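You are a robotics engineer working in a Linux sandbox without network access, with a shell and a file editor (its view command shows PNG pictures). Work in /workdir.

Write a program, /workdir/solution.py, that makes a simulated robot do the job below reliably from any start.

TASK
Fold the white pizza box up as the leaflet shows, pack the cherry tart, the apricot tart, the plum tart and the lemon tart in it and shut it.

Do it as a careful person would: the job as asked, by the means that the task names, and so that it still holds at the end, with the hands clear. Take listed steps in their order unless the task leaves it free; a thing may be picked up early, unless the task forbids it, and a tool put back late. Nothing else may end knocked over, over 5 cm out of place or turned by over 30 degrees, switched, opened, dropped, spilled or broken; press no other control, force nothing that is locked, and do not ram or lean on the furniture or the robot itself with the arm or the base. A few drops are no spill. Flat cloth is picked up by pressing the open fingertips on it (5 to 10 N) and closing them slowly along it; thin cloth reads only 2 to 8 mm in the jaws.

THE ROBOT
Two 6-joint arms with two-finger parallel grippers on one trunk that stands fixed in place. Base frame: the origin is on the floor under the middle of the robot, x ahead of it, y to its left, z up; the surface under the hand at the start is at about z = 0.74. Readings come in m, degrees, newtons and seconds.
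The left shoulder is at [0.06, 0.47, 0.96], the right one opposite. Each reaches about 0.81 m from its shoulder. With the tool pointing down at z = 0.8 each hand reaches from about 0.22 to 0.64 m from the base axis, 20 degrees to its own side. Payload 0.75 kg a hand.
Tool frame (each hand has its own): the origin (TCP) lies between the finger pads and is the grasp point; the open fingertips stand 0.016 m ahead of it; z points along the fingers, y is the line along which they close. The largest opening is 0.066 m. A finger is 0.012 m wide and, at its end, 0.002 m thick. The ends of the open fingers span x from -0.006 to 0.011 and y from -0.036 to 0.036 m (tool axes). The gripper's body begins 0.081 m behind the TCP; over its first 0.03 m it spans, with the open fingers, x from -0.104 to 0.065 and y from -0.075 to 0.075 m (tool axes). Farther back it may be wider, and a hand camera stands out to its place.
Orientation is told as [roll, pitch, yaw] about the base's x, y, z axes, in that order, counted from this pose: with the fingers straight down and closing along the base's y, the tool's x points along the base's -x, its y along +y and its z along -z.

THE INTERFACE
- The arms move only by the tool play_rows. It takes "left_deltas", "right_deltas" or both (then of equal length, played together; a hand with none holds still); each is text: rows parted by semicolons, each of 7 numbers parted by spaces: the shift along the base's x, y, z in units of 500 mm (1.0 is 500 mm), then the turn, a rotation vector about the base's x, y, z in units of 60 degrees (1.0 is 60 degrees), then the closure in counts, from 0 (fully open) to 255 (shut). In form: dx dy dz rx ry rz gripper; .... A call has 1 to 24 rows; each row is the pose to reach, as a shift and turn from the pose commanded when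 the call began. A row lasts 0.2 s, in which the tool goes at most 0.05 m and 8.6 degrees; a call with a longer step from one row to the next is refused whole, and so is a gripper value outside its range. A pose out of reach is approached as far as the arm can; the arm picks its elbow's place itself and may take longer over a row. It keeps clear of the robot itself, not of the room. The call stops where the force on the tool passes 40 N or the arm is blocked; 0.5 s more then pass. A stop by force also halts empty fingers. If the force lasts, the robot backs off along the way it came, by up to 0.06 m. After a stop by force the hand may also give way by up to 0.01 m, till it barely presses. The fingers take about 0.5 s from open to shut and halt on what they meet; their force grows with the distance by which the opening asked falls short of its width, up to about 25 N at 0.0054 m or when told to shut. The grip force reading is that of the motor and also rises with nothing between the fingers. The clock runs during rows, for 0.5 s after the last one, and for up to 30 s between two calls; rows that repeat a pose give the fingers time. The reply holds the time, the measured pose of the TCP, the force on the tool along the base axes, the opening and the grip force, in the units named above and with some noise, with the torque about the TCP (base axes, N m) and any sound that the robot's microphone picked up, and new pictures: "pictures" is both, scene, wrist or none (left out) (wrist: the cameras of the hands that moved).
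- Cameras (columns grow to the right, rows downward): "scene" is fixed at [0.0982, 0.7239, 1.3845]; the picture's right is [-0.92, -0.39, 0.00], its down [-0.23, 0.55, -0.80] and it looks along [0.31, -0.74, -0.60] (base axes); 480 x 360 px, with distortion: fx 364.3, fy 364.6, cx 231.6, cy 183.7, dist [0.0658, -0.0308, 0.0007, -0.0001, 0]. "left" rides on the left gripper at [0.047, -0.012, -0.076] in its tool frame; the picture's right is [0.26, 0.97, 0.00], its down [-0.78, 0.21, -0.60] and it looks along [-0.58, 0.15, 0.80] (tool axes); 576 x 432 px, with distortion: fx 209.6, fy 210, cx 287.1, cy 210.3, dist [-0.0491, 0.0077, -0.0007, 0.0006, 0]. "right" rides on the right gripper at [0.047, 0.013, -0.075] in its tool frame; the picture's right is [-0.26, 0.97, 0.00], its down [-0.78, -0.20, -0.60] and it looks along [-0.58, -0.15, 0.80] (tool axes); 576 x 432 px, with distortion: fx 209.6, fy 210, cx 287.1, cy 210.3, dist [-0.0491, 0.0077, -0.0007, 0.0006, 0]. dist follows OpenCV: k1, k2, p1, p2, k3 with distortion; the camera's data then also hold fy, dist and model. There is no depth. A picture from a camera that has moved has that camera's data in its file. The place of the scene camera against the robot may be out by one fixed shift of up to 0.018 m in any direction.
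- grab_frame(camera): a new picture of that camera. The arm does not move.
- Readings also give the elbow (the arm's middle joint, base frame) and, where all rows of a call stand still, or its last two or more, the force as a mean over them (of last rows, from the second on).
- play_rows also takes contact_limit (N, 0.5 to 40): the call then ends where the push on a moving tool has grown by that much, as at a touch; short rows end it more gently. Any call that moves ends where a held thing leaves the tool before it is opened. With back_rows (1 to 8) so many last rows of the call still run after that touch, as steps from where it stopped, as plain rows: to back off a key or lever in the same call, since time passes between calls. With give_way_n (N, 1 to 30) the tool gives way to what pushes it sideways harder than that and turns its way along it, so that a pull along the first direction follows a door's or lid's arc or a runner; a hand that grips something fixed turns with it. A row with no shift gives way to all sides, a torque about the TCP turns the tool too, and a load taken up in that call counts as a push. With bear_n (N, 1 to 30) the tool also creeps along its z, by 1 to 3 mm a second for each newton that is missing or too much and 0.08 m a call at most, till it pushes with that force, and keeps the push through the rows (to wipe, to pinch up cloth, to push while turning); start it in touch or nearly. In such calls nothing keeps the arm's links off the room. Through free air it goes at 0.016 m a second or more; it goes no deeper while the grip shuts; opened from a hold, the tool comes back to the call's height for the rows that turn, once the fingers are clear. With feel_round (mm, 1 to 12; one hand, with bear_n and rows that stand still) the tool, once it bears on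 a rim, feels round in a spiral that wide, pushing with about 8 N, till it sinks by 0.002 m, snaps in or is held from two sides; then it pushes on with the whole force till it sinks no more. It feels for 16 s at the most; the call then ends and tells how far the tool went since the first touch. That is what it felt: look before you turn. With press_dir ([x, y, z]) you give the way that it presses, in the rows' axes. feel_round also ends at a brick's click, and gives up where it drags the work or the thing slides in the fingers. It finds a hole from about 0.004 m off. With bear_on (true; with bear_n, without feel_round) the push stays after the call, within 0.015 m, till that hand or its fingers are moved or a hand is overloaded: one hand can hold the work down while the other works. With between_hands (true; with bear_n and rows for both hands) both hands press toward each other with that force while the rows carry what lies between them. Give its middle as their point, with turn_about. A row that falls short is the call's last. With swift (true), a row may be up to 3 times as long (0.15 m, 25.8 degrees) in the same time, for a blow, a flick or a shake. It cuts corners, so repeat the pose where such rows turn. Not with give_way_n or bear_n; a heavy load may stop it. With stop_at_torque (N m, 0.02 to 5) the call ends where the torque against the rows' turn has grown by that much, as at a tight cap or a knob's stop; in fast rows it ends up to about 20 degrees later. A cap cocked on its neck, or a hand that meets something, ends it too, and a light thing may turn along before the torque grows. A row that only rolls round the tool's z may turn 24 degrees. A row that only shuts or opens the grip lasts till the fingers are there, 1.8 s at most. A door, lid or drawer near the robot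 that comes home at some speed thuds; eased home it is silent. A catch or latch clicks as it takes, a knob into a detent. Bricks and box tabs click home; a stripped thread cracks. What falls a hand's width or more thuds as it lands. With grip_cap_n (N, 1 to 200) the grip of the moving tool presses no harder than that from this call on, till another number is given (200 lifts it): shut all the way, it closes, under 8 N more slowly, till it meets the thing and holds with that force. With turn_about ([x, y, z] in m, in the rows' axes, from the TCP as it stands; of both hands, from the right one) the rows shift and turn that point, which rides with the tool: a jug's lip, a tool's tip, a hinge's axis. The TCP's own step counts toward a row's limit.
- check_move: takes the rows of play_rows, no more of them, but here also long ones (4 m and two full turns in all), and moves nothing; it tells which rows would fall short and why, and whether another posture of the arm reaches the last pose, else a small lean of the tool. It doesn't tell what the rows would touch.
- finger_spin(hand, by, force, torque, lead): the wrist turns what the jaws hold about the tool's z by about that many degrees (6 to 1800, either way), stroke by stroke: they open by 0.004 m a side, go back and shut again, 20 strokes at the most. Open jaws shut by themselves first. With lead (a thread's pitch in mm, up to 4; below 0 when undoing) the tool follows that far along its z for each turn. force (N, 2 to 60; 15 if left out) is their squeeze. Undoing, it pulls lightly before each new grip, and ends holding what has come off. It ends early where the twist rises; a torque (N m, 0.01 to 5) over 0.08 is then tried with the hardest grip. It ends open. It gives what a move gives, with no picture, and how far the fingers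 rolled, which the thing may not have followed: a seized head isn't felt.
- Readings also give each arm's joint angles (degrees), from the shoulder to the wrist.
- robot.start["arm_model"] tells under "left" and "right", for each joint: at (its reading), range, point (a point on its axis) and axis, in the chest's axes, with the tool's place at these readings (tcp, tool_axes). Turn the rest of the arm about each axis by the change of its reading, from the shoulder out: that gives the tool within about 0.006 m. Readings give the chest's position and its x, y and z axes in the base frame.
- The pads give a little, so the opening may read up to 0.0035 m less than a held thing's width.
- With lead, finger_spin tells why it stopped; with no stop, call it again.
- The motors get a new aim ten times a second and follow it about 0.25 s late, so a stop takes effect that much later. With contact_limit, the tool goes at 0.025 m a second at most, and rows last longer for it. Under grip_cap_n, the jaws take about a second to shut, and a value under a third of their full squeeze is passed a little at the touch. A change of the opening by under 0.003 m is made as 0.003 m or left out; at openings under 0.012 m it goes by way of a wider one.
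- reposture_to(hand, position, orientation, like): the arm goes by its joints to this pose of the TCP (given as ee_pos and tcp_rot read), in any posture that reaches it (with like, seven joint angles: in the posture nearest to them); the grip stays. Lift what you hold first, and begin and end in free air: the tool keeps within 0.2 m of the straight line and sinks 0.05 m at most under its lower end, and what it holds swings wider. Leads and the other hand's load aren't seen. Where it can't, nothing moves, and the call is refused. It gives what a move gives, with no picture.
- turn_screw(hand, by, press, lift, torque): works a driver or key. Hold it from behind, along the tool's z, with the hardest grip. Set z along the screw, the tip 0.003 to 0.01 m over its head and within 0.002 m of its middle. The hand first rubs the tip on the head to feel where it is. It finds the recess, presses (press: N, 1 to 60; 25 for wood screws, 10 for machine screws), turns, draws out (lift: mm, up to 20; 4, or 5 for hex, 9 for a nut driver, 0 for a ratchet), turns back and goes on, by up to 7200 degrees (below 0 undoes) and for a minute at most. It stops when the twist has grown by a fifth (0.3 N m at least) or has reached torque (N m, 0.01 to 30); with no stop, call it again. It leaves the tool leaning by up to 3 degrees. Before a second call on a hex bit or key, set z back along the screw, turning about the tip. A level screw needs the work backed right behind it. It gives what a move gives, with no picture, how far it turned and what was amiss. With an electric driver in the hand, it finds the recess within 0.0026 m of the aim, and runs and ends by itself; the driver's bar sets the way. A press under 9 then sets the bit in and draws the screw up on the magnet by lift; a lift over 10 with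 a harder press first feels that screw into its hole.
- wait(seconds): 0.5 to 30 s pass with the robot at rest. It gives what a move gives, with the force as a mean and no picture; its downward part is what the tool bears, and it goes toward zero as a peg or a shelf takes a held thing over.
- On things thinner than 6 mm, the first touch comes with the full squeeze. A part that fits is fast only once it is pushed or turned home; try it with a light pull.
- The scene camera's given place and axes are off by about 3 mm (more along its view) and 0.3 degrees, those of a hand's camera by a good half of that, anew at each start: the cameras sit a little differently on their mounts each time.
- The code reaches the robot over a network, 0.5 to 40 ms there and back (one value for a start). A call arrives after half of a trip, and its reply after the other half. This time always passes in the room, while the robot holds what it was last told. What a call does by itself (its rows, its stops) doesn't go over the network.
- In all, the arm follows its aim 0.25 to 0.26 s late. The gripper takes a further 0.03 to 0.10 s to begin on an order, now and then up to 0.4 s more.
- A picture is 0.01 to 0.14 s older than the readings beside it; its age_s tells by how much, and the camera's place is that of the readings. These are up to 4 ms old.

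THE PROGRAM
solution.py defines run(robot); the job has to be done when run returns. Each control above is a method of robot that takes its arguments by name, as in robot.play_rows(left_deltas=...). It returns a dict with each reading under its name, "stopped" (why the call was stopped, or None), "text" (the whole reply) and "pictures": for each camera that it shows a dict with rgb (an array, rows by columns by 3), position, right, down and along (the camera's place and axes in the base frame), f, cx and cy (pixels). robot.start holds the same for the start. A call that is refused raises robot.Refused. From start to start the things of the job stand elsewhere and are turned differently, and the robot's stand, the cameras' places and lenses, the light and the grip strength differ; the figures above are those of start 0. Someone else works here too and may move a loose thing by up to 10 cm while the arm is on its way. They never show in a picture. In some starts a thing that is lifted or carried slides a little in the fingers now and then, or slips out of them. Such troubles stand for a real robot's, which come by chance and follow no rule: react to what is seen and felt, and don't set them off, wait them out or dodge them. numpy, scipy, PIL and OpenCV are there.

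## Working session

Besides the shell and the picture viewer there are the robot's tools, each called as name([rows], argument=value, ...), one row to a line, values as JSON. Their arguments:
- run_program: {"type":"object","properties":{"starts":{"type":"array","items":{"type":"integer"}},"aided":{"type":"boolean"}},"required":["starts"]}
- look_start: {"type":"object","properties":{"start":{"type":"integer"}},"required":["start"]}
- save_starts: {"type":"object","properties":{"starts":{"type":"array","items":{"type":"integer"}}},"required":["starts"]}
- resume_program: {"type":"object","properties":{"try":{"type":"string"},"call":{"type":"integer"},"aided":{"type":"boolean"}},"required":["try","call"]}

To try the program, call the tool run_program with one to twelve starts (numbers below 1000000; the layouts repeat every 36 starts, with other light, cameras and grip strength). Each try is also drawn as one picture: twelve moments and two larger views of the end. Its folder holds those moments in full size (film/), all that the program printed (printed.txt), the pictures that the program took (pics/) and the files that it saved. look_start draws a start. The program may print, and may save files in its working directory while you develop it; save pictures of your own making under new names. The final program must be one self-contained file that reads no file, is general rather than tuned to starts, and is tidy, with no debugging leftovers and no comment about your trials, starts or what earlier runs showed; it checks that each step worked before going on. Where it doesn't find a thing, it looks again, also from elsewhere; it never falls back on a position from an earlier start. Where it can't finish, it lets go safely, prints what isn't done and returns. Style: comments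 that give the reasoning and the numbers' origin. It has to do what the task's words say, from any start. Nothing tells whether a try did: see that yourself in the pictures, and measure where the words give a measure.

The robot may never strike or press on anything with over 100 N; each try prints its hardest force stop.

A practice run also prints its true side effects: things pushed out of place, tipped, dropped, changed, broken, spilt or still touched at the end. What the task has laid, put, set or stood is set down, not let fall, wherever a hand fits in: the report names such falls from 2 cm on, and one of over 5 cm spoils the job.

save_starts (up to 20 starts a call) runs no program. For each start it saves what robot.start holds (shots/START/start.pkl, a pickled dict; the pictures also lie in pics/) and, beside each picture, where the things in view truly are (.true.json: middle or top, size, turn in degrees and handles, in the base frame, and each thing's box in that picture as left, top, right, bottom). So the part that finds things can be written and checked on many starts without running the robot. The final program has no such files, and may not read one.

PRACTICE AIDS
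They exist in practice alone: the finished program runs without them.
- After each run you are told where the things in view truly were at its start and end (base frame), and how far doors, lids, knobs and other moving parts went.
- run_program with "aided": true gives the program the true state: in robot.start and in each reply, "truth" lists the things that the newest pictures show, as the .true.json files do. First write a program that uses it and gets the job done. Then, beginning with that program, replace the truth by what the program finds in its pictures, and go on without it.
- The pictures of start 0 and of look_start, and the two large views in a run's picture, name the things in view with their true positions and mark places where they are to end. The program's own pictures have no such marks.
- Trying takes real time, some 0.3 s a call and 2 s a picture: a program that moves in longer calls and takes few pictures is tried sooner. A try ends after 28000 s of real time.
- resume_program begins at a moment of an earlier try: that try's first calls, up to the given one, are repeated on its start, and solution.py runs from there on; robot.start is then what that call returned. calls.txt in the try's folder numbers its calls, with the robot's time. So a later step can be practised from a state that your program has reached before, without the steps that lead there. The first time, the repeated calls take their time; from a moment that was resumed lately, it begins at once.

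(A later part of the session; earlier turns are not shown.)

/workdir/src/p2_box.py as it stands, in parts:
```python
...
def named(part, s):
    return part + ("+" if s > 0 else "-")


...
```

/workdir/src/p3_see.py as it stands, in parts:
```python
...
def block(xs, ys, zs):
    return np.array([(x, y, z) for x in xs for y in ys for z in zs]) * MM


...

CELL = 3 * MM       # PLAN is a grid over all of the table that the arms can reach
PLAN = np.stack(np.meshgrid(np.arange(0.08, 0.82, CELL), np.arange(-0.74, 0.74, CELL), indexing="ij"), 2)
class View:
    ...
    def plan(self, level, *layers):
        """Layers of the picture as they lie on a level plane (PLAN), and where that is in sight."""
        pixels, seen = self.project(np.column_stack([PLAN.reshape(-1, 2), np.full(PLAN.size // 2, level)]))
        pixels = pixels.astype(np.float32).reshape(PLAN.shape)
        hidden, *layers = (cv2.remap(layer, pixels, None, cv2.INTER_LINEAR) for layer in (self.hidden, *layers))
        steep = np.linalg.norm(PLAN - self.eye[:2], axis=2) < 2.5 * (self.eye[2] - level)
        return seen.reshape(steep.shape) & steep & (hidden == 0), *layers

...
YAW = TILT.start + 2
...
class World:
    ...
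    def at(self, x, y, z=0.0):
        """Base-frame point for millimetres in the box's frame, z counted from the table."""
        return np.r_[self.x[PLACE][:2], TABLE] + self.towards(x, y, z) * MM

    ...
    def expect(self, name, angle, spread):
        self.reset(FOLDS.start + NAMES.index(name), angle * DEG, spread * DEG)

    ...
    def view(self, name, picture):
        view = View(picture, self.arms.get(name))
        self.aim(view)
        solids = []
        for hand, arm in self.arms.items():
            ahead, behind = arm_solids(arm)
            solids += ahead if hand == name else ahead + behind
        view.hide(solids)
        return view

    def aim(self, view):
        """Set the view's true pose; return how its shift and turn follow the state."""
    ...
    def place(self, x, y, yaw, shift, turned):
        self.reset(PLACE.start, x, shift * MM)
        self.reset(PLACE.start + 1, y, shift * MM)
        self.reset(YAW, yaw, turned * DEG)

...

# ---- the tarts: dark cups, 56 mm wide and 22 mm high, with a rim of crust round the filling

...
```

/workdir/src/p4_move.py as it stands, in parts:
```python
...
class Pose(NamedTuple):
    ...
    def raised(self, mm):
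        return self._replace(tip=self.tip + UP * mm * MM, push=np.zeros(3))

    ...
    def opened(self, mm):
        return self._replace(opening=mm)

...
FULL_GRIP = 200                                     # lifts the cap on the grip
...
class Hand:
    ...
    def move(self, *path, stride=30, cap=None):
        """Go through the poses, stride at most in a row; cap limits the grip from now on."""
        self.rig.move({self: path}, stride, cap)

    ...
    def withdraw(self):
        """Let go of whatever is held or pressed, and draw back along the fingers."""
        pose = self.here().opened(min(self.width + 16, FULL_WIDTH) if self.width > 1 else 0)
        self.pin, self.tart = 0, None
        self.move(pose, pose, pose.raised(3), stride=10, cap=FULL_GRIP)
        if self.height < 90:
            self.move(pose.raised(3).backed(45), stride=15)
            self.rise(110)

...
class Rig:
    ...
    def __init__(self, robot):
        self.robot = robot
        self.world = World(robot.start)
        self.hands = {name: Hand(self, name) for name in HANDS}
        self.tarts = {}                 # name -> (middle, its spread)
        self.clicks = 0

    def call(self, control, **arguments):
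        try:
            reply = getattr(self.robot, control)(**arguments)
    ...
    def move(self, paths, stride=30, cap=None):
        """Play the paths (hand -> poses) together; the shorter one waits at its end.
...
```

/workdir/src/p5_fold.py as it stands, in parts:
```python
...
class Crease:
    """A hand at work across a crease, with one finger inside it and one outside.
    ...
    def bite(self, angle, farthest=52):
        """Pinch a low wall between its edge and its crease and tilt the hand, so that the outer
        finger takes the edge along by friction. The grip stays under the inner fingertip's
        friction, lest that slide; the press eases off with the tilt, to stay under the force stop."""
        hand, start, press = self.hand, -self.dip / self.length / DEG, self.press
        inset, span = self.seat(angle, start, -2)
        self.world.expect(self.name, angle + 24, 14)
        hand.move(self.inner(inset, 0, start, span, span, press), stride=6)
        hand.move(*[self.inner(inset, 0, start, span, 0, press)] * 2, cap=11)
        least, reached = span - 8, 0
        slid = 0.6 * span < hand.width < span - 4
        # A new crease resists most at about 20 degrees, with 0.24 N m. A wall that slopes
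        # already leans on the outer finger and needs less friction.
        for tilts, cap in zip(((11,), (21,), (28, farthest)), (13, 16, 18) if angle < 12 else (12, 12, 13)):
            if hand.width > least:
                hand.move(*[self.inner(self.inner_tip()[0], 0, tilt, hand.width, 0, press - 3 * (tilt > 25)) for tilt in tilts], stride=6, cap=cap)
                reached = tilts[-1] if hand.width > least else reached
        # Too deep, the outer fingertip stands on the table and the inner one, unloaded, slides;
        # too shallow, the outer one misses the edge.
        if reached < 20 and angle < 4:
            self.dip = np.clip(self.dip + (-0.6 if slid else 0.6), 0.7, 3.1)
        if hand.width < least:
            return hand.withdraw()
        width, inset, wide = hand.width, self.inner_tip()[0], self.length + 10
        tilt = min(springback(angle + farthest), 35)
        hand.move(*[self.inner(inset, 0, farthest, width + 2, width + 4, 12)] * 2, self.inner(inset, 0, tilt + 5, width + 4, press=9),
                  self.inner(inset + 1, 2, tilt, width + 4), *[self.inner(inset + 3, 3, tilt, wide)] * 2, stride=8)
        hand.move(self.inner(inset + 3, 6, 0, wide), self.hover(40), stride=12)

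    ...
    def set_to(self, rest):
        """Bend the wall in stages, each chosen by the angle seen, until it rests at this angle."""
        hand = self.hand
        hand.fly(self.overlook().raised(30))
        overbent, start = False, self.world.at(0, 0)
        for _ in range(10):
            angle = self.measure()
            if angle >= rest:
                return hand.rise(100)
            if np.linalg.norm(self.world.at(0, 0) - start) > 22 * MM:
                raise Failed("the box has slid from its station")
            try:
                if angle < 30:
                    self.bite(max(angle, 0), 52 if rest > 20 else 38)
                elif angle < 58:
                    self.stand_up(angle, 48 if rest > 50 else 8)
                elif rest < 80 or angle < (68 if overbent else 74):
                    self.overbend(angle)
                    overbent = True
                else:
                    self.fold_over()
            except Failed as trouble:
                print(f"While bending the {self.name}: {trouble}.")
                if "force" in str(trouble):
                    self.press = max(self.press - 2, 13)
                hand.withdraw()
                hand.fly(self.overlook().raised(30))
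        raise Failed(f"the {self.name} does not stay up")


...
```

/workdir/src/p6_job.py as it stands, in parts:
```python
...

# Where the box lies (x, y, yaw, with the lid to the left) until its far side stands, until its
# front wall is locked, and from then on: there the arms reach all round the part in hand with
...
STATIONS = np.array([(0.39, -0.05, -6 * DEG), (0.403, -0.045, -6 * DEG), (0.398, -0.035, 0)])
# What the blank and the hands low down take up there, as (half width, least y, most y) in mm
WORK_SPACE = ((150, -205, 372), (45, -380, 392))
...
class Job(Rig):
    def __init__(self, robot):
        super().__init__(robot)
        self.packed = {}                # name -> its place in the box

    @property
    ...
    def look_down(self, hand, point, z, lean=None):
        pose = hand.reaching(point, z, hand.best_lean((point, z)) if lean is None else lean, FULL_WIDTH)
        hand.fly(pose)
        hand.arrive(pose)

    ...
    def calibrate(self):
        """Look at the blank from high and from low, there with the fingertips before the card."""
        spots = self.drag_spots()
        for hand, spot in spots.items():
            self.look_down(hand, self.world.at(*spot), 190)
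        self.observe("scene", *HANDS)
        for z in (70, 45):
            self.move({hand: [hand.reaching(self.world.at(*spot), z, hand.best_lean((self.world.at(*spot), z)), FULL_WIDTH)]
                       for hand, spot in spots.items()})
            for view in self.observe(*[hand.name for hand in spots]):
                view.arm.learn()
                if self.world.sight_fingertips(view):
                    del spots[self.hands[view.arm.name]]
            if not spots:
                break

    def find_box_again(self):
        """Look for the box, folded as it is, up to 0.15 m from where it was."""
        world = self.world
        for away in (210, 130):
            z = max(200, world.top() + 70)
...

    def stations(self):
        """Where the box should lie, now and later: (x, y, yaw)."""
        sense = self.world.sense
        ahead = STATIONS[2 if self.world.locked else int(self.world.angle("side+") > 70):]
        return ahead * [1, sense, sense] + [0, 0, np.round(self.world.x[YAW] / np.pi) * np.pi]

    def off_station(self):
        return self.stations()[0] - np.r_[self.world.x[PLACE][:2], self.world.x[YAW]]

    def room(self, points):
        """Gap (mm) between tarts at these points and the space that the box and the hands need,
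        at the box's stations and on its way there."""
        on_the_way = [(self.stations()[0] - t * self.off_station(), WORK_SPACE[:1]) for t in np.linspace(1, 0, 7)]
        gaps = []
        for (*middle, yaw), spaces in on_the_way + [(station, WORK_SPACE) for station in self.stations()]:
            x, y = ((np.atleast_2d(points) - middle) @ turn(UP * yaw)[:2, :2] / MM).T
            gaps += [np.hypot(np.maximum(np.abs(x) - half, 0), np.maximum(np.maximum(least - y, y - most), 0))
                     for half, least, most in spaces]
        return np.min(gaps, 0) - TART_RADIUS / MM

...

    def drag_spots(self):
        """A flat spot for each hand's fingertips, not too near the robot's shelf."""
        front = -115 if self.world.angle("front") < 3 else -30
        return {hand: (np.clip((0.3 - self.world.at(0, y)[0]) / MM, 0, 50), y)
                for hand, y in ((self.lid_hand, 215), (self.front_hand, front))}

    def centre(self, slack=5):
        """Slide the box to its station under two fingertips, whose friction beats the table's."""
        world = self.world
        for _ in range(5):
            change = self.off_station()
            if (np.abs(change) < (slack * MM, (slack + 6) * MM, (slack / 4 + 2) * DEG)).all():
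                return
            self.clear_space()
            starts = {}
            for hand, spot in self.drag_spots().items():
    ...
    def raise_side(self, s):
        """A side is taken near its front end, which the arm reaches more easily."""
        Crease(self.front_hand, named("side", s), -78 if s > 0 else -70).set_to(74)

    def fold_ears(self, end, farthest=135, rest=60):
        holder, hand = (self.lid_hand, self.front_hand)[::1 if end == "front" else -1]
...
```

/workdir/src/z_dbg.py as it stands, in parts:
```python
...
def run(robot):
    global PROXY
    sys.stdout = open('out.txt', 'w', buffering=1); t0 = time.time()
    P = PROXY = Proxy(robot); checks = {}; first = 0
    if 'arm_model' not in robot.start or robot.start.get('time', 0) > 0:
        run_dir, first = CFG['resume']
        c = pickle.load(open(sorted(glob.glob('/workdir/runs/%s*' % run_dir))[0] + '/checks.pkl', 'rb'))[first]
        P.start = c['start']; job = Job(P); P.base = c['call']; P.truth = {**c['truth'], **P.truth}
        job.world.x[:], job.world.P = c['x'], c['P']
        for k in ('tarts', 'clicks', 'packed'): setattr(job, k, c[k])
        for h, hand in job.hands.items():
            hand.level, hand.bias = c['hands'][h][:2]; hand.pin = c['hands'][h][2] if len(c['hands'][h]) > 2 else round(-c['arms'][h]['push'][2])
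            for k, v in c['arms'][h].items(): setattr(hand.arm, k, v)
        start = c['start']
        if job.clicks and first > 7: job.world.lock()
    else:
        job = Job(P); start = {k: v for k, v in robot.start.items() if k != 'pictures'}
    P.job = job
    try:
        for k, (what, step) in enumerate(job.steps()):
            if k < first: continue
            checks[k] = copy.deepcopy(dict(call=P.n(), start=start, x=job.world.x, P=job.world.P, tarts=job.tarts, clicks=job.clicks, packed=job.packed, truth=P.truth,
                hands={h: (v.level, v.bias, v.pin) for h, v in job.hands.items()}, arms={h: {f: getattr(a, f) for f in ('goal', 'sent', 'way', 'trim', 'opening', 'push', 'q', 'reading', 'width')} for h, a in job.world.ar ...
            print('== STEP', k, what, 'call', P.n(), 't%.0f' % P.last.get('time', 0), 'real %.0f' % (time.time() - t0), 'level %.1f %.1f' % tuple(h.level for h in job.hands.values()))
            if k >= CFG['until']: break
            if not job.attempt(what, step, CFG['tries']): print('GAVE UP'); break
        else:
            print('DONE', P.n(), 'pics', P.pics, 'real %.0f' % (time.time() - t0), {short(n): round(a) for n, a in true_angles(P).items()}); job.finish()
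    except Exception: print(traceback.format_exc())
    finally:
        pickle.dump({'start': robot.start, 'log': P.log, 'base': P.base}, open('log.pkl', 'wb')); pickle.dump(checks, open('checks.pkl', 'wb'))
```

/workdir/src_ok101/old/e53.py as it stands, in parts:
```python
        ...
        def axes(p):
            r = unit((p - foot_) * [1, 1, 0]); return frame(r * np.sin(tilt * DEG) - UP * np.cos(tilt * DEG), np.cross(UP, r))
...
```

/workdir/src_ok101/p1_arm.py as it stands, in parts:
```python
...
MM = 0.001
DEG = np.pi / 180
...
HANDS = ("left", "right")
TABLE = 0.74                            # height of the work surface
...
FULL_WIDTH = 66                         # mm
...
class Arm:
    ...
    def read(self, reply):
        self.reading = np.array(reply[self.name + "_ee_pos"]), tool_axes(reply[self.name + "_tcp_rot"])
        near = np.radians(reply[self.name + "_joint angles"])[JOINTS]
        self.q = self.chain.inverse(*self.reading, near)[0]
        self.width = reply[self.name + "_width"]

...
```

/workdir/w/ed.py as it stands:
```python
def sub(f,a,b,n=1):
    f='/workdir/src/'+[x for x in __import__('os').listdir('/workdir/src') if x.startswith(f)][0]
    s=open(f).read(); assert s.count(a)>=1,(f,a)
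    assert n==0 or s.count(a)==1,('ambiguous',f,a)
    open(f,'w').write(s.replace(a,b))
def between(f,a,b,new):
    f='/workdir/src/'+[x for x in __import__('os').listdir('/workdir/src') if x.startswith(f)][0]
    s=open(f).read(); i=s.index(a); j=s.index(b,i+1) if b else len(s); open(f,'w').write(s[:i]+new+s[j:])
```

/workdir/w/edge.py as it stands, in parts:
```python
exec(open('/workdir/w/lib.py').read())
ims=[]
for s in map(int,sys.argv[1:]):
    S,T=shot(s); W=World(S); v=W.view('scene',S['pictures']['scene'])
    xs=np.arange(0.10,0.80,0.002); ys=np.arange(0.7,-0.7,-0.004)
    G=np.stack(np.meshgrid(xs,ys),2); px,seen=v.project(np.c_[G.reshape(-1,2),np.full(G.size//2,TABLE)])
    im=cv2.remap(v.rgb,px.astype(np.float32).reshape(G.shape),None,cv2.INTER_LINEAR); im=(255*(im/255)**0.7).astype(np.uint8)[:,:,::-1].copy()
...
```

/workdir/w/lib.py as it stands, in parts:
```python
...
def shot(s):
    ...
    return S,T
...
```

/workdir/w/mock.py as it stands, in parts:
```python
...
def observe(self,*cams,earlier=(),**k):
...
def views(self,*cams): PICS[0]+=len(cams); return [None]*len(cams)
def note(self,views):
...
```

```bash
cd /workdir && cat src/p1_arm.py; ls shots | wc -l; cat w/mock.py | head -60
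```

```text
"""Fold a pizza box from its flat blank, pack four tarts in it and shut it."""

import re
from functools import partial
from typing import NamedTuple

import cv2
import numpy as np
from scipy.ndimage import gaussian_filter1d, map_coordinates
from scipy.spatial.transform import Rotation

MM = 0.001
DEG = np.pi / 180
UP = np.array([0.0, 0.0, 1.0])
HANDS = ("left", "right")
TABLE = 0.74                            # height of the work surface
DOWNWARD = np.diag([-1.0, 1.0, -1.0])   # tool axes at roll = pitch = yaw = 0
JOINTS = [0, 1, 3, 4, 5, 6]             # the third of the seven readings is a dummy


def sin(degrees):
    return np.sin(degrees * DEG)


def cos(degrees):
    return np.cos(degrees * DEG)


def unit(v):
    return np.asarray(v, float) / np.linalg.norm(v)


def skew(v):
    return np.array([[0, -v[2], v[1]], [v[2], 0, -v[0]], [-v[1], v[0], 0]])


def turn(v):
    """Rotation matrix of a rotation vector."""
    angle = np.sqrt(v[0] ** 2 + v[1] ** 2 + v[2] ** 2)
    k = skew(v) / max(angle, 1e-12)
    return np.eye(3) + np.sin(angle) * k + (1 - np.cos(angle)) * k @ k


def turn_of(R):
    return Rotation.from_matrix(R).as_rotvec()


def tool_axes(reading):
    return Rotation.from_euler("xyz", reading, degrees=True).as_matrix() @ DOWNWARD


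class Chain:
    """Kinematics of one arm; joint angles are in radians."""

    def __init__(self, model, chest):
        self.axis = [unit(model["axis"][j]) for j in JOINTS]
        self.point = [np.add(model["point"][j], chest) for j in JOINTS]
        self.zero = np.radians(model["at"])[JOINTS]
        self.limits = np.radians(model["range"])[JOINTS]
        self.tcp = np.add(model["tcp"], chest)
        self.tool = Rotation.from_matrix(np.transpose(model["tool_axes"])).as_matrix()

    def forward(self, q):
        """TCP, tool axes, and each joint's axis and place."""
        R, t, axes, points = np.eye(3), np.zeros(3), [], []
        for axis, point, angle in zip(self.axis, self.point, q - self.zero):
            axes.append(R @ axis)
            points.append(R @ point + t)
            R = R @ turn(axis * angle)
            t = points[-1] - R @ point
        return R @ self.tcp + t, R @ self.tool, np.array(axes), np.array(points)

    def inverse(self, p, R, q):
        """Joint angles near q for a pose, and by how much they miss it (m)."""
        q = np.array(q, float)
        for _ in range(40):
            p1, R1, axes, points = self.forward(q)
            error = np.r_[p - p1, 0.2 * turn_of(R @ R1.T)]
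            if np.abs(error).max() < 2e-6:
                break
            J = np.vstack([np.cross(axes, p1 - points).T, 0.2 * axes.T])
            step = np.linalg.solve(J.T @ J + 1e-6 * np.eye(6), J.T @ error)
            q = np.clip(q + step / max(1.0, np.abs(step).max() / 0.3), *self.limits.T)
        return q, np.linalg.norm(error)


TIP = np.array([4.5, 0.0, 16.0]) * MM   # middle of the fingertips in the tool frame
FULL_WIDTH = 66                         # mm
SOFTNESS = np.array([0.3, 0.27, 0.16, 0.7, 0.5, 1.0]) * DEG     # of the joints, per N m; measured

# What is learnt about each arm from the pictures, with the spread expected beforehand:
# joint zero errors, shift and turn of its foot, shift and turn of its camera on the hand,
# flex of the joints under the hand's weight (per metre of lever), and what is left over at
# the joints in the present posture.
ZERO, FOOT_SHIFT, FOOT_TURN = slice(0, 6), slice(6, 9), slice(9, 12)
EYE_SHIFT, EYE_TURN, FLEX, PLAY = slice(12, 15), slice(15, 18), slice(18, 24), slice(24, 30)
JOINT_PLAY = 0.3 * DEG
ARM_SPREAD = np.r_[np.array([1, 1, 1, 2.5, 2, 3.5]) * DEG, [5 * MM] * 3, [0.5 * DEG] * 3,
                   [1.8 * MM] * 3, [0.2 * DEG] * 3, np.array([0.01, 2, 2, 8, 5, 0.01]) * DEG, [JOINT_PLAY] * 6]


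def levers(p, R, axes, points):
    """Lever of the hand's weight (0.12 m behind the TCP) about each joint."""
    return np.einsum("ij,ij->i", np.cross(p - 0.12 * R[:, 2] - points, -UP), axes)


class Arm:
    """One arm: its readings, and the map between them and the true pose of the hand."""

    def __init__(self, name, start, errors):
        self.name = name
        self.chain = Chain(start["arm_model"][name], start["chest position"])
        self.errors = errors            # view into the estimator's state
        self.read(start)
        self.goal = self.q.copy()       # joint angles last aimed at
        self.sent = self.chain.forward(self.q)[:2]      # pose last commanded
        self.way = np.zeros(6)          # direction in which each joint last turned
        self.trim = np.zeros((2, 6))    # learnt extra lead per direction and joint
        self.opening = FULL_WIDTH       # opening last asked for (mm)
        self.push = np.zeros(3)         # force last asked of the fingertips

    def read(self, reply):
        self.reading = np.array(reply[self.name + "_ee_pos"]), tool_axes(reply[self.name + "_tcp_rot"])
        near = np.radians(reply[self.name + "_joint angles"])[JOINTS]
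        self.q = self.chain.inverse(*self.reading, near)[0]
        self.width = reply[self.name + "_width"]

    def true_pose(self, q):
        """Like Chain.forward, with the learnt errors applied."""
        e, foot = self.errors, self.chain.point[0]
        p, R, axes, points = self.chain.forward(q + e[ZERO] + e[PLAY] + e[FLEX] * levers(*self.chain.forward(q)))
        T = turn(e[FOOT_TURN])
        shift = foot + e[FOOT_SHIFT]
        return T @ (p - foot) + shift, T @ R, axes @ T.T, (points - foot) @ T.T + shift

    def tip_pose(self, q=None):
        p, R = self.true_pose(self.q if q is None else q)[:2]
        return p + R @ TIP, R

    def joints_for(self, tip, R, near):
        """Readings at which the fingertips truly are at this pose, and the miss (m)."""
        e, foot = self.errors, self.chain.point[0]
        T = turn(e[FOOT_TURN]).T
        q, miss = self.chain.inverse(T @ (tip - R @ TIP - foot - e[FOOT_SHIFT]) + foot, T @ R, near + e[ZERO])
        q = q - e[ZERO] - e[PLAY]
        return q - e[FLEX] * levers(*self.chain.forward(q)), miss

    def lead(self, q, way):
        """How far the command must lie beyond q for the joints to arrive at q.

        A soft joint sags under the hand's weight and trails by its friction, which at the
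        shoulder grows with the load. The figures are measured, in degrees.
        """
        lever = levers(*self.chain.forward(q))
        sag = np.array([0, 3.05, 1.1, 6, 2, 0]) * lever
        friction = np.array([0.18, 0.5 + 1.4 * abs(lever[1]), 0.45, 0.2, 0.2, 0.2])
        trim = self.trim.mean(0) + way * (self.trim[1] - self.trim[0]) / 2
        return (way * friction - sag) * DEG + trim

    def give(self, q, push):
        """How far the joints give way when the fingertips push with this force."""
        p, R, axes, points = self.chain.forward(q)
        return SOFTNESS * (np.cross(axes, p + R @ TIP - points) @ push)

    def command(self, goal, opening, push, gliding):
        """Make this the arm's aim; return the place, axes and opening to command for it."""
        q = goal + self.give(goal, push)
        turned = np.where(np.abs(goal - self.goal) > 0.05 * DEG, goal - self.goal,
                          q - self.goal - self.give(self.goal, self.push))
        self.way = np.clip(self.way + turned / (0.1 * DEG), -1, 1)
        self.goal, self.opening, self.push = goal, opening, push
        return *self.chain.forward(q + self.lead(q, self.way * gliding))[:2], opening

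    def learn(self):
        """At rest in free air: take what the joints fell short by into their lead."""
        short = np.clip(self.goal - self.q, -0.6 * DEG, 0.6 * DEG)
        self.trim += 0.7 * short * np.array([1 - self.way, 1 + self.way]) / 2
        self.goal = self.q.copy()

    def slacken(self, force):
        """After a stop the robot aims at where the arm is, with the load that it still bears."""
        self.sent = self.chain.forward(self.q + self.lead(self.q, np.zeros(6)) + self.give(self.q, -force))[:2]

    def halt(self, force):
        self.slacken(force)
        self.goal, self.push = self.q.copy(), -force
36
exec(open('/workdir/w/lib.py').read())
import traceback, collections
class Robot:
    class Refused(Exception): pass
    def __init__(s,S):
        s.start=S; s.t=0; s.n=0; s.q={}; s.w={h:.066 for h in HANDS}; s.worst=collections.defaultdict(lambda:[999,999,999]); s.held={h:0 for h in HANDS}
    def where(s): return [f.name for f in traceback.extract_stack()]
    def reply(s,**k):
        s.n+=1; r=dict(stopped=None,text='',time=s.t,**k); st=[n for n in s.where() if n not in('reply','where','play_rows','reposture_to','play','call','move','arrive','guide','fly','rise')]
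        for h,a in s.job.world.arms.items():
            q=s.q.get(h,a.q); p,R=a.chain.forward(q)[:2]
            r.update({h+'_ee_pos':p,h+'_tcp_rot':Rotation.from_matrix(R@DOWNWARD).as_euler('xyz',degrees=True),h+'_joint angles':np.degrees(np.insert(q,2,0)),h+'_width':s.w[h],h+'_wrist_force':[0,0,0]})
        A=[s.job.world.arms[h].chain.forward(s.q.get(h,s.job.world.arms[h].q)) for h in HANDS]
        pts=[np.vstack([np.linspace(f[0],f[3][4],8),np.linspace(f[3][4],f[3][2],8)]) for f in A]
        gap=np.linalg.norm(pts[0][2:,None]-pts[1][None,2:],axis=2).min()/MM
        for h in s.moved:
            w=s.worst[(s.step,st[-1],h[0])]; w[0]=min(w[0],s.q[h][2]/DEG); w[1]=min(w[1],s.q[h][4]/DEG); w[2]=min(w[2],gap)
        return r
    def play_rows(s,**k):
        st=s.where(); s.moved=[h for h in HANDS if h+'_deltas' in k]
        for h in s.moved:
            rows=np.array([r.split() for r in k[h+'_deltas'].split(';')],float); a=s.job.world.arms[h]
            assert len(rows)<=24; z=np.vstack([np.zeros(7),rows]); assert np.linalg.norm(np.diff(z[:,:3],axis=0),axis=1).max()<=0.1
            s.q[h]=a.goal.copy(); w=.066*(1-rows[-1,6]/255)
            if w>0.02: s.held[h]=0
            if rows[-1,6]==255:
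                for f,v in (('bite',46),('stand_up',2.5),('overbend',2.5),('crease_top',2.5),('raise_lid',2.5),('roll_over',8.5),('pick',47)):
                    if st[-1-[x in ('where','play_rows','play','call','move','arrive','guide') for x in st[::-1]].index(False)]==f and s.w[h]>0.001: s.held[h]=v*MM
                w=s.held[h]
            s.w[h]=w
        s.t+=0.2*len(rows)+0.5
        return s.reply(heard='click' if 'lock' in st else None)
    def reposture_to(s,hand,**k):
        s.moved=[hand]; s.q[hand]=np.radians(k['like'])[JOINTS]; s.t+=1.7; return s.reply()
SEQ=collections.defaultdict(lambda:iter([0,23,37,69,77,88]))
SEQ['flap']=iter([0,23,37,50]); SEQ['inner']=iter([0,12])
PICS=[0]
def observe(self,*cams,earlier=(),**k):
    W=self.world; PICS[0]+=len(cams); st=traceback.extract_stack(); names=[f.name for f in st]
    if 'measure' in names:
        n=sys._getframe(1).f_locals['self'].name; W.expect(n,next(SEQ[n]),1)
    for n in NAMES[1:]:
        if W.doubt(n)>5:
            v=W.angle(n)
            if 'ear' in n: v=74 if self.robot.step<10 else 89
            if n=='top' and v<50: v=59
            if n=='lid' and v>70: v=94
            W.expect(n,v,1)
    return []
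def views(self,*cams): PICS[0]+=len(cams); return [None]*len(cams)
def note(self,views):
    for n,p in self.true_tarts.items(): self.tarts[n]=(p,2*MM)
Rig.observe=observe; Rig.views=views; Rig.note_tarts=note
_put=Job.put
def put(self,hand,name,pose,*a):
    _put(self,hand,name,pose,*a); self.true_tarts[name]=(pose.tip-pose.axes[:,2]*[1,1,0]*8*MM)[:2]; print('   put',name,hand.name,self.true_tarts[name])
Job.put=put
for s in sys.argv[2:]:
    S,T=shot(s); R=Robot(S); J=R.job=Job(R); W=J.world; b=T['white pizza box']; PICS[0]=0
    for n in list(SEQ):
```

```bash
cd /workdir && python3 w/edge.py 0 1 2 3 4 5 6 7 8 9 10 11 12 13 14 15 16 17 18 19 20 21 22 23
```

```text
(no output)
```

View /workdir/w/a.png

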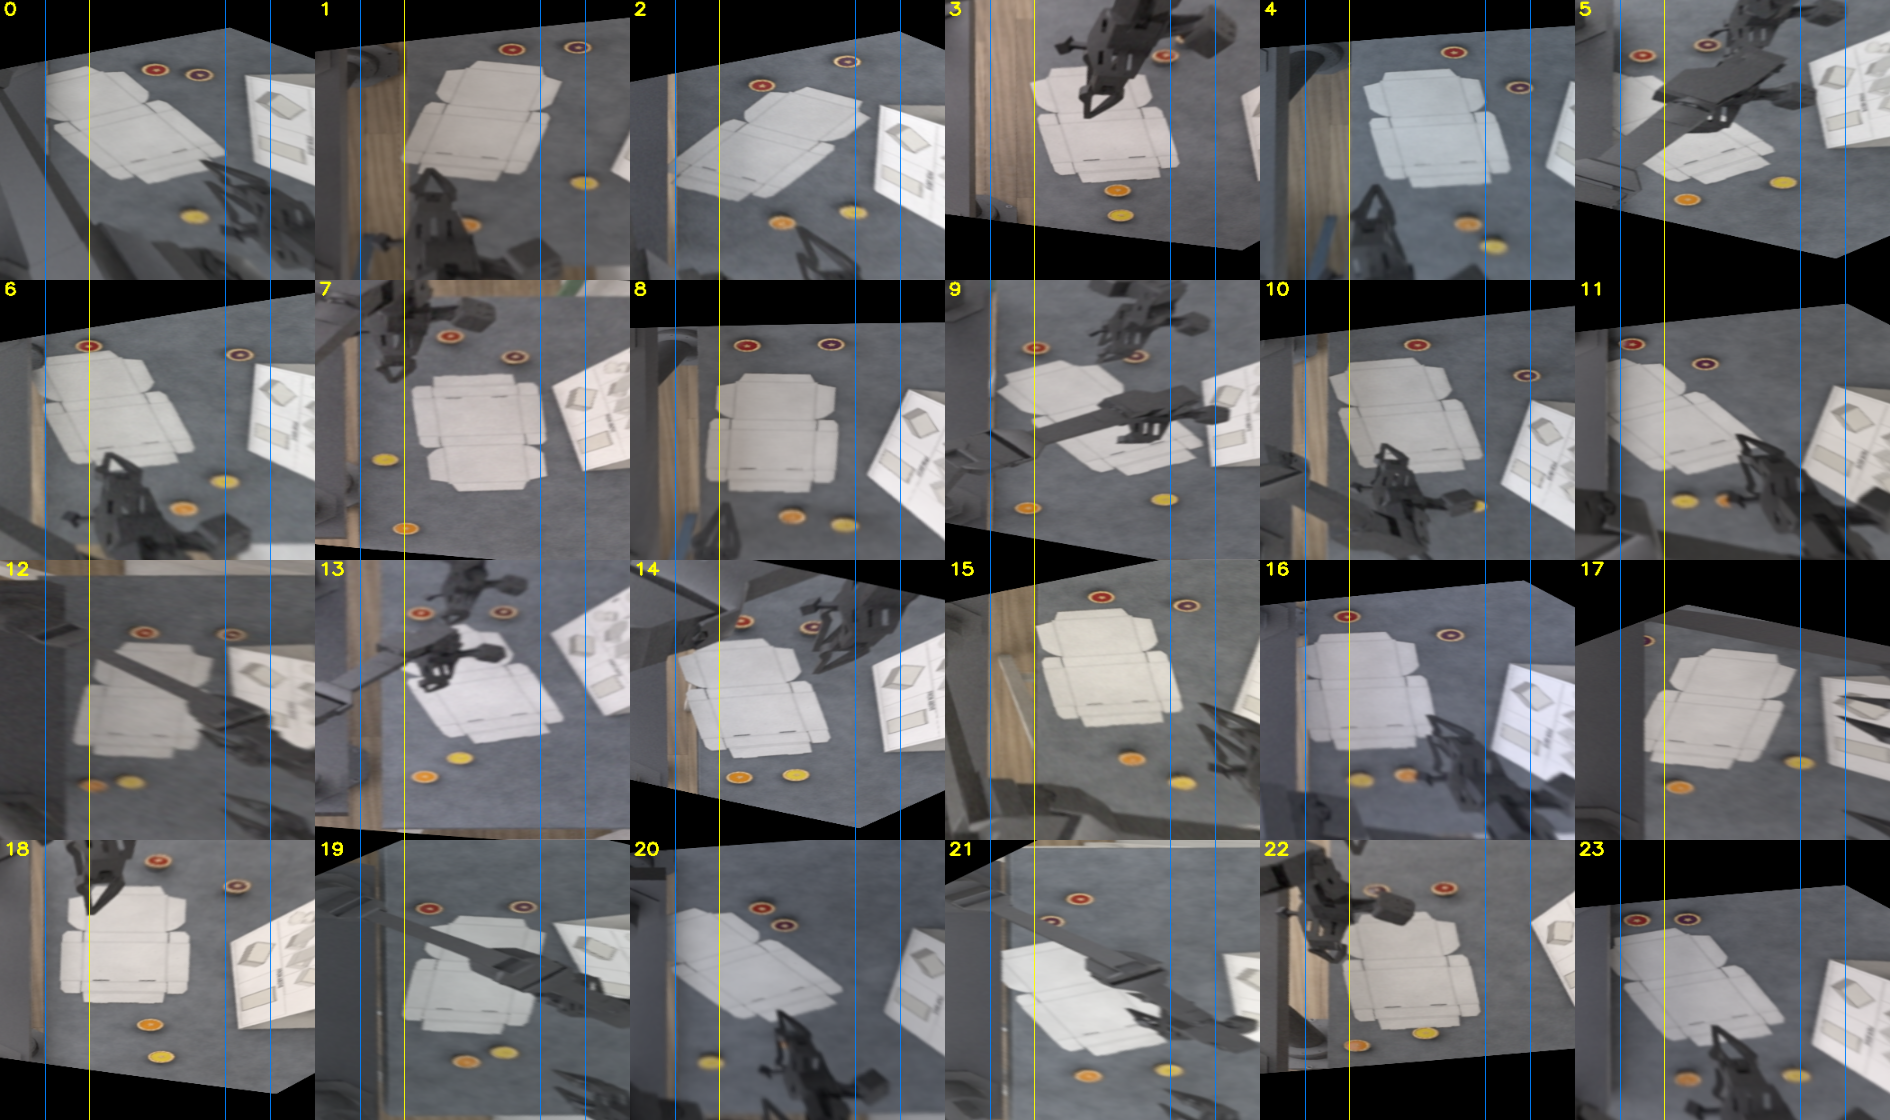

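```bash
cd /workdir && cp -r src src_ctx13 && cat > w/e1.py <<'EOF'
exec(open('w/ed.py').read())
sub('p3', '''CELL = 3 * MM       # PLAN''', '''SHELF = block((-100, 185), (-550, 550), (760, 810))     # the robot's own, just over the table
CELL = 3 * MM       # PLAN''')
sub('p3', '''        solids = []
        for hand, arm in self.arms.items():''', '''        solids = [SHELF]
        for hand, arm in self.arms.items():''')
sub('p3', '''# ---- the tarts: dark cups''', '''def table_edge(view):
    """The x at which the grey table begins, if the view shows the wooden floor before it; else 0."""
    seen, warmth = view.plan(TABLE, view.warmth)
    x, y = np.moveaxis(PLAN, 2, 0)
    seen &= np.abs(y) < 0.55
    if not seen[x > 0.35].any():
        return 0.0
    wood = seen & (warmth > np.median(warmth[seen & (x > 0.35)]) + 0.05)
    # a tart is as warm as wood, but far shorter than 0.15 m
    floor = (wood.sum(1) > np.maximum(0.4 * seen.sum(1), 0.15 / CELL)) & (x[:, 0] < 0.35)
    return (x[:, 0] * floor).max()


# ---- the tarts: dark cups''')
EOF
python3 w/e1.py && cat > w/t_edge.py <<'EOF'
exec(open('/workdir/w/lib.py').read())
out=[]
for s in range(36):
    S,T=shot(s); W=World(S)
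    out.append('%d:'%s+'/'.join('%.0f'%(table_edge(W.view(k,p))/MM) for k,p in S['pictures'].items()))
print('  '.join(out)); print(list(S['pictures']))
print(np.degrees(W.arms['left'].chain.limits))
EOF
python3 w/t_edge.py; python3 w/edge.py 24 25 26 27 28 29 30 31 32 33 34 35
```

```text
0:0/206/0  1:305/293/296  2:203/0/215  3:296/317/281  4:299/287/326  5:0/0/0  6:200/0/197  7:194/0/0  8:254/275/209  9:212/0/212  10:317/245/314  11:0/0/0  12:0/215/0  13:245/230/245  14:248/236/257  15:299/317/0  16:326/0/323  17:0/0/0  18:197/0/236  19:248/0/236  20:203/224/0  21:0/0/245  22:251/272/254  23:0/0/0  24:254/227/233  25:347/347/233  26:0/215/0  27:290/311/308  28:251/248/254  29:191/0/209  30:188/0/0  31:0/0/344  32:197/0/203  33:248/257/0  34:254/263/257  35:248/215/245
['scene', 'right', 'left']
[[-175.  175.]
 [-104.   70.]
 [   2.  178.]
 [-175.  175.]
 [-105.  126.]
 [-175.  175.]]
```

View /workdir/w/a.png

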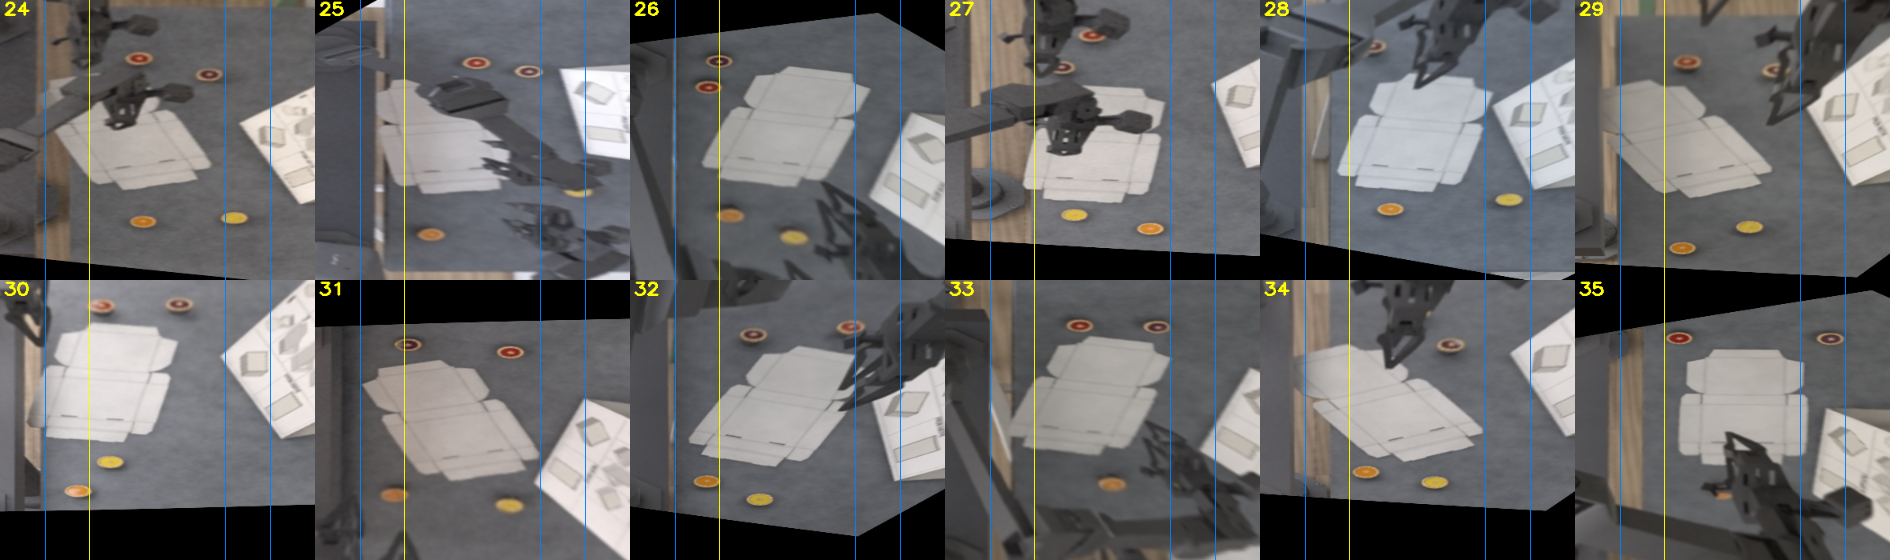

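```bash
cd /workdir && cat > w/t_edge2.py <<'EOF'
exec(open('/workdir/w/lib.py').read())
for s in (1,3,4,15,27,10,16,25,31,8,13,22):
    S,T=shot(s); W=World(S); txt='%2d'%s
    for k,p in S['pictures'].items():
        v=W.view(k,p); seen,wa,sh=v.plan(TABLE,v.warmth,v.shade); x,y=np.moveaxis(PLAN,2,0); seen&=abs(y)<.55
        far=seen&(x>.35); m=np.median(sh[far]); lo=np.percentile(sh[far],25); card=far&(sh>lo+.55); tab=far&(sh<lo+.2); wood=seen&(x>.2)&(x<.24)
        txt+=' | %s t%.3f c%+.3f w%+.3f(%+.2f)'%(k[0],np.median(wa[tab]),np.median(wa[card])-np.median(wa[tab]),np.median(wa[wood])-np.median(wa[tab]) if wood.any() else 0,np.median(sh[wood])-lo if wood.any() else 0)
    print(txt)
EOF
python3 w/t_edge2.py
```

```text
 1 | s t-0.007 c+0.038 w+0.142(-0.01) | r t-0.005 c+0.039 w+0.141(+0.07) | l t-0.015 c+0.037 w+0.143(+0.13)
 3 | s t-0.010 c+0.034 w+0.122(+0.37) | r t-0.040 c+0.037 w+0.145(+0.19) | l t-0.027 c+0.036 w+0.128(+0.42)
 4 | s t-0.071 c+0.038 w+0.134(+0.01) | r t-0.051 c+0.039 w+0.136(+0.08) | l t-0.047 c+0.036 w+0.131(-0.01)
15 | s t-0.002 c+0.035 w+0.145(+0.10) | r t-0.010 c+0.036 w+0.137(+0.11) | l t0.002 c+0.035 w+0.000(+0.00)
27 | s t-0.017 c+0.038 w+0.125(+0.00) | r t-0.050 c+0.041 w+0.141(+0.30) | l t-0.048 c+0.038 w+0.137(+0.40)
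10 | s t-0.040 c+0.040 w+0.141(+0.44) | r t-0.012 c+0.040 w+0.140(+0.36) | l t-0.054 c+0.042 w+0.136(+0.32)
16 | s t-0.066 c+0.042 w+0.051(+0.41) | r t-0.026 c+0.034 w+0.013(-0.14) | l t-0.032 c+0.045 w+0.013(-0.20)
25 | s t-0.045 c+0.040 w+0.096(+0.16) | r t-0.040 c+0.049 w+0.141(+0.35) | l t-0.082 c+0.052 w+0.139(+0.38)
31 | s t-0.003 c+0.038 w+0.018(-0.21) | r t-0.060 c+0.042 w+0.015(-0.27) | l t-0.039 c+0.044 w+0.013(-0.27)
 8 | s t-0.025 c+0.041 w+0.147(+0.11) | r t-0.029 c+0.044 w+0.152(+0.14) | l t-0.015 c+0.041 w+0.018(-0.13)
13 | s t-0.044 c+0.043 w+0.138(-0.07) | r t-0.082 c+0.043 w+0.134(+0.25) | l t-0.049 c+0.040 w+0.139(+0.35)
22 | s t-0.007 c+0.035 w+0.122(+0.34) | r t-0.015 c+0.038 w+0.140(+0.32) | l t-0.006 c+0.037 w+0.134(+0.49)
```

```bash
cd /workdir && cat > w/e2.py <<'EOF'
exec(open('w/ed.py').read())
sub('p3', '''    wood = seen & (warmth > np.median(warmth[seen & (x > 0.35)]) + 0.05)
    # a tart is as warm as wood, but far shorter than 0.15 m
    floor = (wood.sum(1) > np.maximum(0.4 * seen.sum(1), 0.15 / CELL)) & (x[:, 0] < 0.35)''',
'''    # Card is 0.04 warmer than the table, wood 0.13. So is a tart, but that is far shorter than 0.15 m.
    wood = seen & (warmth > np.median(warmth[seen & (x > 0.35)]) + 0.08)
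    floor = (wood.sum(1) > np.maximum(0.4 * seen.sum(1), 0.15 / CELL)) & (x[:, 0] < 0.335)''')

sub('p4', '''        """Let go of whatever is held or pressed, and draw back along the fingers."""
        pose = self.here().opened(min(self.width + 16, FULL_WIDTH) if self.width > 1 else 0)
        self.pin, self.tart = 0, None
        self.move(pose, pose, pose.raised(3), stride=10, cap=FULL_GRIP)''',
'''        """Let go of whatever is held or pressed, and draw back along the fingers. They open
        fully, the lower one staying at its height: a wall canted between them would hang on."""
        here, opening = self.here(), FULL_WIDTH if self.width > 1 else 0
        path = [here.opened(width).raised(abs(here.axes[2, 1]) * max(width - self.width, 0) / 2)
                for width in np.linspace(self.width, opening, 5)[1:]]
        pose, self.pin, self.tart = path[-1], 0, None
        self.move(*path, pose, pose.raised(3), stride=10, cap=FULL_GRIP)''')
sub('p4', '''        self.clicks = 0

    def call''', '''        self.clicks = 0
        self.edge = 0.0                 # x at which the table begins

    def call''')

sub('p5', '''        if hand.width < least:
            return hand.withdraw()''', '''        if hand.width < (least if reached < 20 else span / 2):
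            return hand.withdraw()''')
sub('p5', '''        overbent, start = False, self.world.at(0, 0)
        for _ in range(10):''', '''        overbent, start = False, self.world.at(0, 0)
        for _ in range(12):''')
sub('p5', '''            if np.linalg.norm(self.world.at(0, 0) - start) > 22 * MM:
                raise''', '''            # a press near the table's edge would tip the box, and the robot's shelf is in the way there
            if (np.linalg.norm(self.world.at(0, 0) - start) > 22 * MM
                    or self.world.at(*self.place[:2])[0] < max(hand.rig.edge + 0.012, 0.3)):
                raise''')

between('p6', '# Where the box lies (x, y, yaw', '# What the blank and the hands', '''# Where the box lies (x, y, yaw, with the lid to the left) until its sides stand, until its front
# wall is locked, and from then on: there the arms reach all round the part in hand with their
# elbows well bent, and keep clear of the robot's own shelf. Last in each line: how far at least
# the box's middle has to be from the table's edge.
STATIONS = np.array([(0.412, -0.085, -6 * DEG, 0.125), (0.403, -0.045, -6 * DEG, 0.105), (0.408, -0.035, 0, 0.112)])
''')
between('p6', '    def stations(self):', '    def off_station', '''    def stations(self):
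        """Where the box should lie, now and later: (x, y, yaw)."""
        world = self.world
        x, y, yaw, clear = STATIONS[2 if world.locked else int(self.sides_raised):].T
        # moved out, it also moves toward the hand that works at the front end
        out = np.maximum(self.edge + clear - x, 0)
        return np.column_stack([x + out, (y - out) * world.sense, yaw * world.sense + np.round(world.x[YAW] / np.pi) * np.pi])

''')
sub('p6', '''        self.packed = {}                # name -> its place in the box
''', '''        self.sides_raised = False
        self.packed = {}                # name -> its place in the box
''')
sub('p6', '''[(station, WORK_SPACE) for station in self.stations()]''', '''[(station, WORK_SPACE) for station in self.stations()[-2:]]''')
sub('p6', '''        Crease(self.front_hand, named("side", s), -78 if s > 0 else -70).set_to(74)
''', '''        Crease(self.front_hand, named("side", s), -78 if s > 0 else -70).set_to(74)
        self.sides_raised = s < 0
''')
between('p6', '    def drag_spots(self):', '    def centre', '''    def drag_spots(self):
        """A flat spot for each hand's fingertips, clear of the robot's shelf and the table's edge."""
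        world = self.world

        def spot(y, walls, ys):
            # 35 mm short of a wall that stands, or else short of the blank's outline
            xs = np.arange(0, 51 if max(map(world.angle, walls)) > 5 else 76, 5)
            return min(((x, other) for x in xs for other in ys), key=lambda spot: np.hypot(spot[0], spot[1] - y) * MM
                       + 10 * max(max(0.33, self.edge + 0.04) - world.at(*spot)[0], 0))

        flat = max(map(world.angle, ("front", "front ear+"))) < 3
        return {self.lid_hand: spot(215, ["wing+"], range(165, 266, 10)),
                self.front_hand: spot(-115, ["side+"], (-125, -115, -75, -45)) if flat else spot(-30, ["side+"], (-45, -30))}

''')
sub('p6', '''        spots = self.drag_spots()
        for hand, spot in spots.items():
            self.look_down(hand, self.world.at(*spot), 190)
        self.observe("scene", *HANDS)
''', '''        spots, scenes = self.drag_spots(), self.views("scene")
        for hand, spot in spots.items():
            self.look_down(hand, self.world.at(*spot), 190)
        scenes += self.observe("scene", *HANDS)[:1]
''')
sub('p6', '''            if not spots:
                break

''', '''            if not spots:
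                break
        for view in scenes:
            self.world.aim(view)
        self.edge = max(map(table_edge, scenes))

''')
sub('z_', '''        start = c['start']
''', '''        start = c['start']; job.edge = c.get('edge', 0.0); job.sides_raised = first > 4
''')
sub('z_', '''packed=job.packed, truth''', '''packed=job.packed, edge=job.edge, truth''')
sub('z_', ''''level %.1f %.1f' % tuple(h.level for h in job.hands.values()))''', ''''level %.1f %.1f' % tuple(h.level for h in job.hands.values()), 'edge %.3f' % job.edge if k == 2 else '')''')
EOF
cat w/ed.py; python3 w/e2.py && python3 w/t_edge.py | head -1 | tr ' ' '\n' | grep . | cut -d/ -f1 | tr '\n' ' '; sed -n 60,100p w/mock.py
```

```text
def sub(f,a,b,n=1):
    f='/workdir/src/'+[x for x in __import__('os').listdir('/workdir/src') if x.startswith(f)][0]
    s=open(f).read(); assert s.count(a)>=1,(f,a)
    assert n==0 or s.count(a)==1,('ambiguous',f,a)
    open(f,'w').write(s.replace(a,b))
def between(f,a,b,new):
    f='/workdir/src/'+[x for x in __import__('os').listdir('/workdir/src') if x.startswith(f)][0]
    s=open(f).read(); i=s.index(a); j=s.index(b,i+1) if b else len(s); open(f,'w').write(s[:i]+new+s[j:])
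0:0 1:302 2:203 3:296 4:296 5:0 6:194 7:191 8:251 9:209 10:248 11:0 12:0 13:242 14:248 15:296 16:0 17:0 18:194 19:242 20:200 21:0 22:248 23:0 24:251 25:254 26:0 27:287 28:251 29:188 30:188 31:0 32:197 33:245 34:251 35:245     for n in list(SEQ):
        del SEQ[n]
    SEQ['flap']=iter([0,23,37,50]); SEQ['inner']=iter([0,12])
    W.place(*b['centre'][:2],b['yaw']*DEG,1,1)
    J.true_tarts={n:np.array(T[n+' tart']['centre'][:2]) for n in FILLINGS if n+' tart' in T}
    for n,d in zip(FILLINGS,((.4,.42),(.5,-.42),(.55,.4),(.35,-.5))): J.true_tarts.setdefault(n,np.array(d))
    find_tarts=lambda v,level=0:{n:(p,MM) for n,p in J.true_tarts.items()}
    note(J,0); print('START',s,W.x[PLACE][:2],b['yaw'],J.true_tarts)
    for k,(what,step) in enumerate(J.steps()):
        if k==0: continue
        R.step=k
        try: step()
        except Failed as e: print('FAILED',k,what,e); print(''.join(traceback.format_tb(e.__traceback__)[-4:-2]))
    J.finish()
    print('calls',R.n,'t',R.t,'pics',PICS)
    lim=float(sys.argv[1])
    for k,v in R.worst.items():
        if v[0]<lim or v[1]<8 or v[2]<170: print('  ',k,np.round(v))
```

```bash
cd /workdir && python3 - <<'EOF'
s=open('w/mock.py').read()
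s=s.replace("    note(J,0); print('START'","    EDGE=0.305 if int(s) in (1,3,4,15,27) else 0.25; table_edge=lambda v:EDGE; World.aim=lambda s,v:0\n    note(J,0); print('START'")
s=s.replace("            W.expect(n,v,1)\n    return []","            W.expect(n,v,1)\n    return []")
open('w/mock.py','w').write(s)
EOF
python3 w/mock.py 56 1 11 2>&1 | cut -c1-220
```

```text
START 1 [0.45 0.03] -12.0 {'cherry': array([0.53, 0.47]), 'apricot': array([ 0.43, -0.37]), 'plum': array([0.66, 0.48]), 'lemon': array([ 0.67, -0.17])}
   put apricot right [ 0.51 -0.37]
   put lemon right [ 0.59 -0.41]
   put cherry left [ 0.45 -0.01]
   put apricot right [ 0.45 -0.07]
   put plum left [ 0.38 -0.01]
   put lemon right [ 0.38 -0.07]
calls 494 t 969.0000000000011 pics [131]
   (2, 'pick', 'r') [ 45.  17. 351.]
   (3, 'set_to', 'r') [ 54.  65. 606.]
   (3, 'seat', 'r') [ 56.  65. 633.]
   (3, 'bite', 'r') [ 56.  31. 619.]
   (3, 'overbend', 'r') [ 53.  44. 632.]
   (5, 'swing_ear', 'l') [ 46.  27. 173.]
   (7, 'measure', 'r') [ 80.  51. 160.]
   (7, 'bite', 'r') [ 73.  40. 151.]
   (7, 'crease_top', 'r') [ 68.  36. 133.]
   (7, 'roll_over', 'r') [ 85.  32. 151.]
   (7, 'lock', 'r') [ 87.  52. 161.]
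   (7, 'press_home', 'r') [ 85.  58. 167.]
   (7, 'unhold', 'l') [ 66.  53. 155.]
   (11, 'swing_ear', 'l') [ 59.  28. 169.]
   (15, 'pack', 'l') [ 47.  45. 399.]
START 11 [ 0.33 -0.04] 29.0 {'cherry': array([0.23, 0.4 ]), 'apricot': array([ 0.43, -0.35]), 'plum': array([0.39, 0.3 ]), 'lemon': array([ 0.34, -0.36])}
   put cherry left [0.35 0.41]
   put apricot right [ 0.51 -0.35]
   put plum left [0.44 0.41]
   put lemon right [ 0.35 -0.47]
   put cherry left [0.44 0.  ]
   put apricot right [ 0.44 -0.07]
   put plum left [0.38 0.  ]
   put lemon right [ 0.38 -0.07]
calls 515 t 1002.5000000000015 pics [135]
   (5, 'swing_ear', 'l') [ 51.  27. 173.]
   (7, 'measure', 'r') [ 80.  51. 160.]
   (7, 'bite', 'r') [ 73.  40. 151.]
   (7, 'crease_top', 'r') [ 68.  36. 133.]
   (7, 'roll_over', 'r') [ 85.  31. 151.]
   (7, 'lock', 'r') [ 87.  52. 161.]
   (7, 'press_home', 'r') [ 85.  58. 167.]
   (7, 'unhold', 'l') [ 70.  51. 155.]
   (11, 'swing_ear', 'l') [ 64.  26. 169.]
   (13, 'pack', 'l') [ 56.  58. 468.]
```

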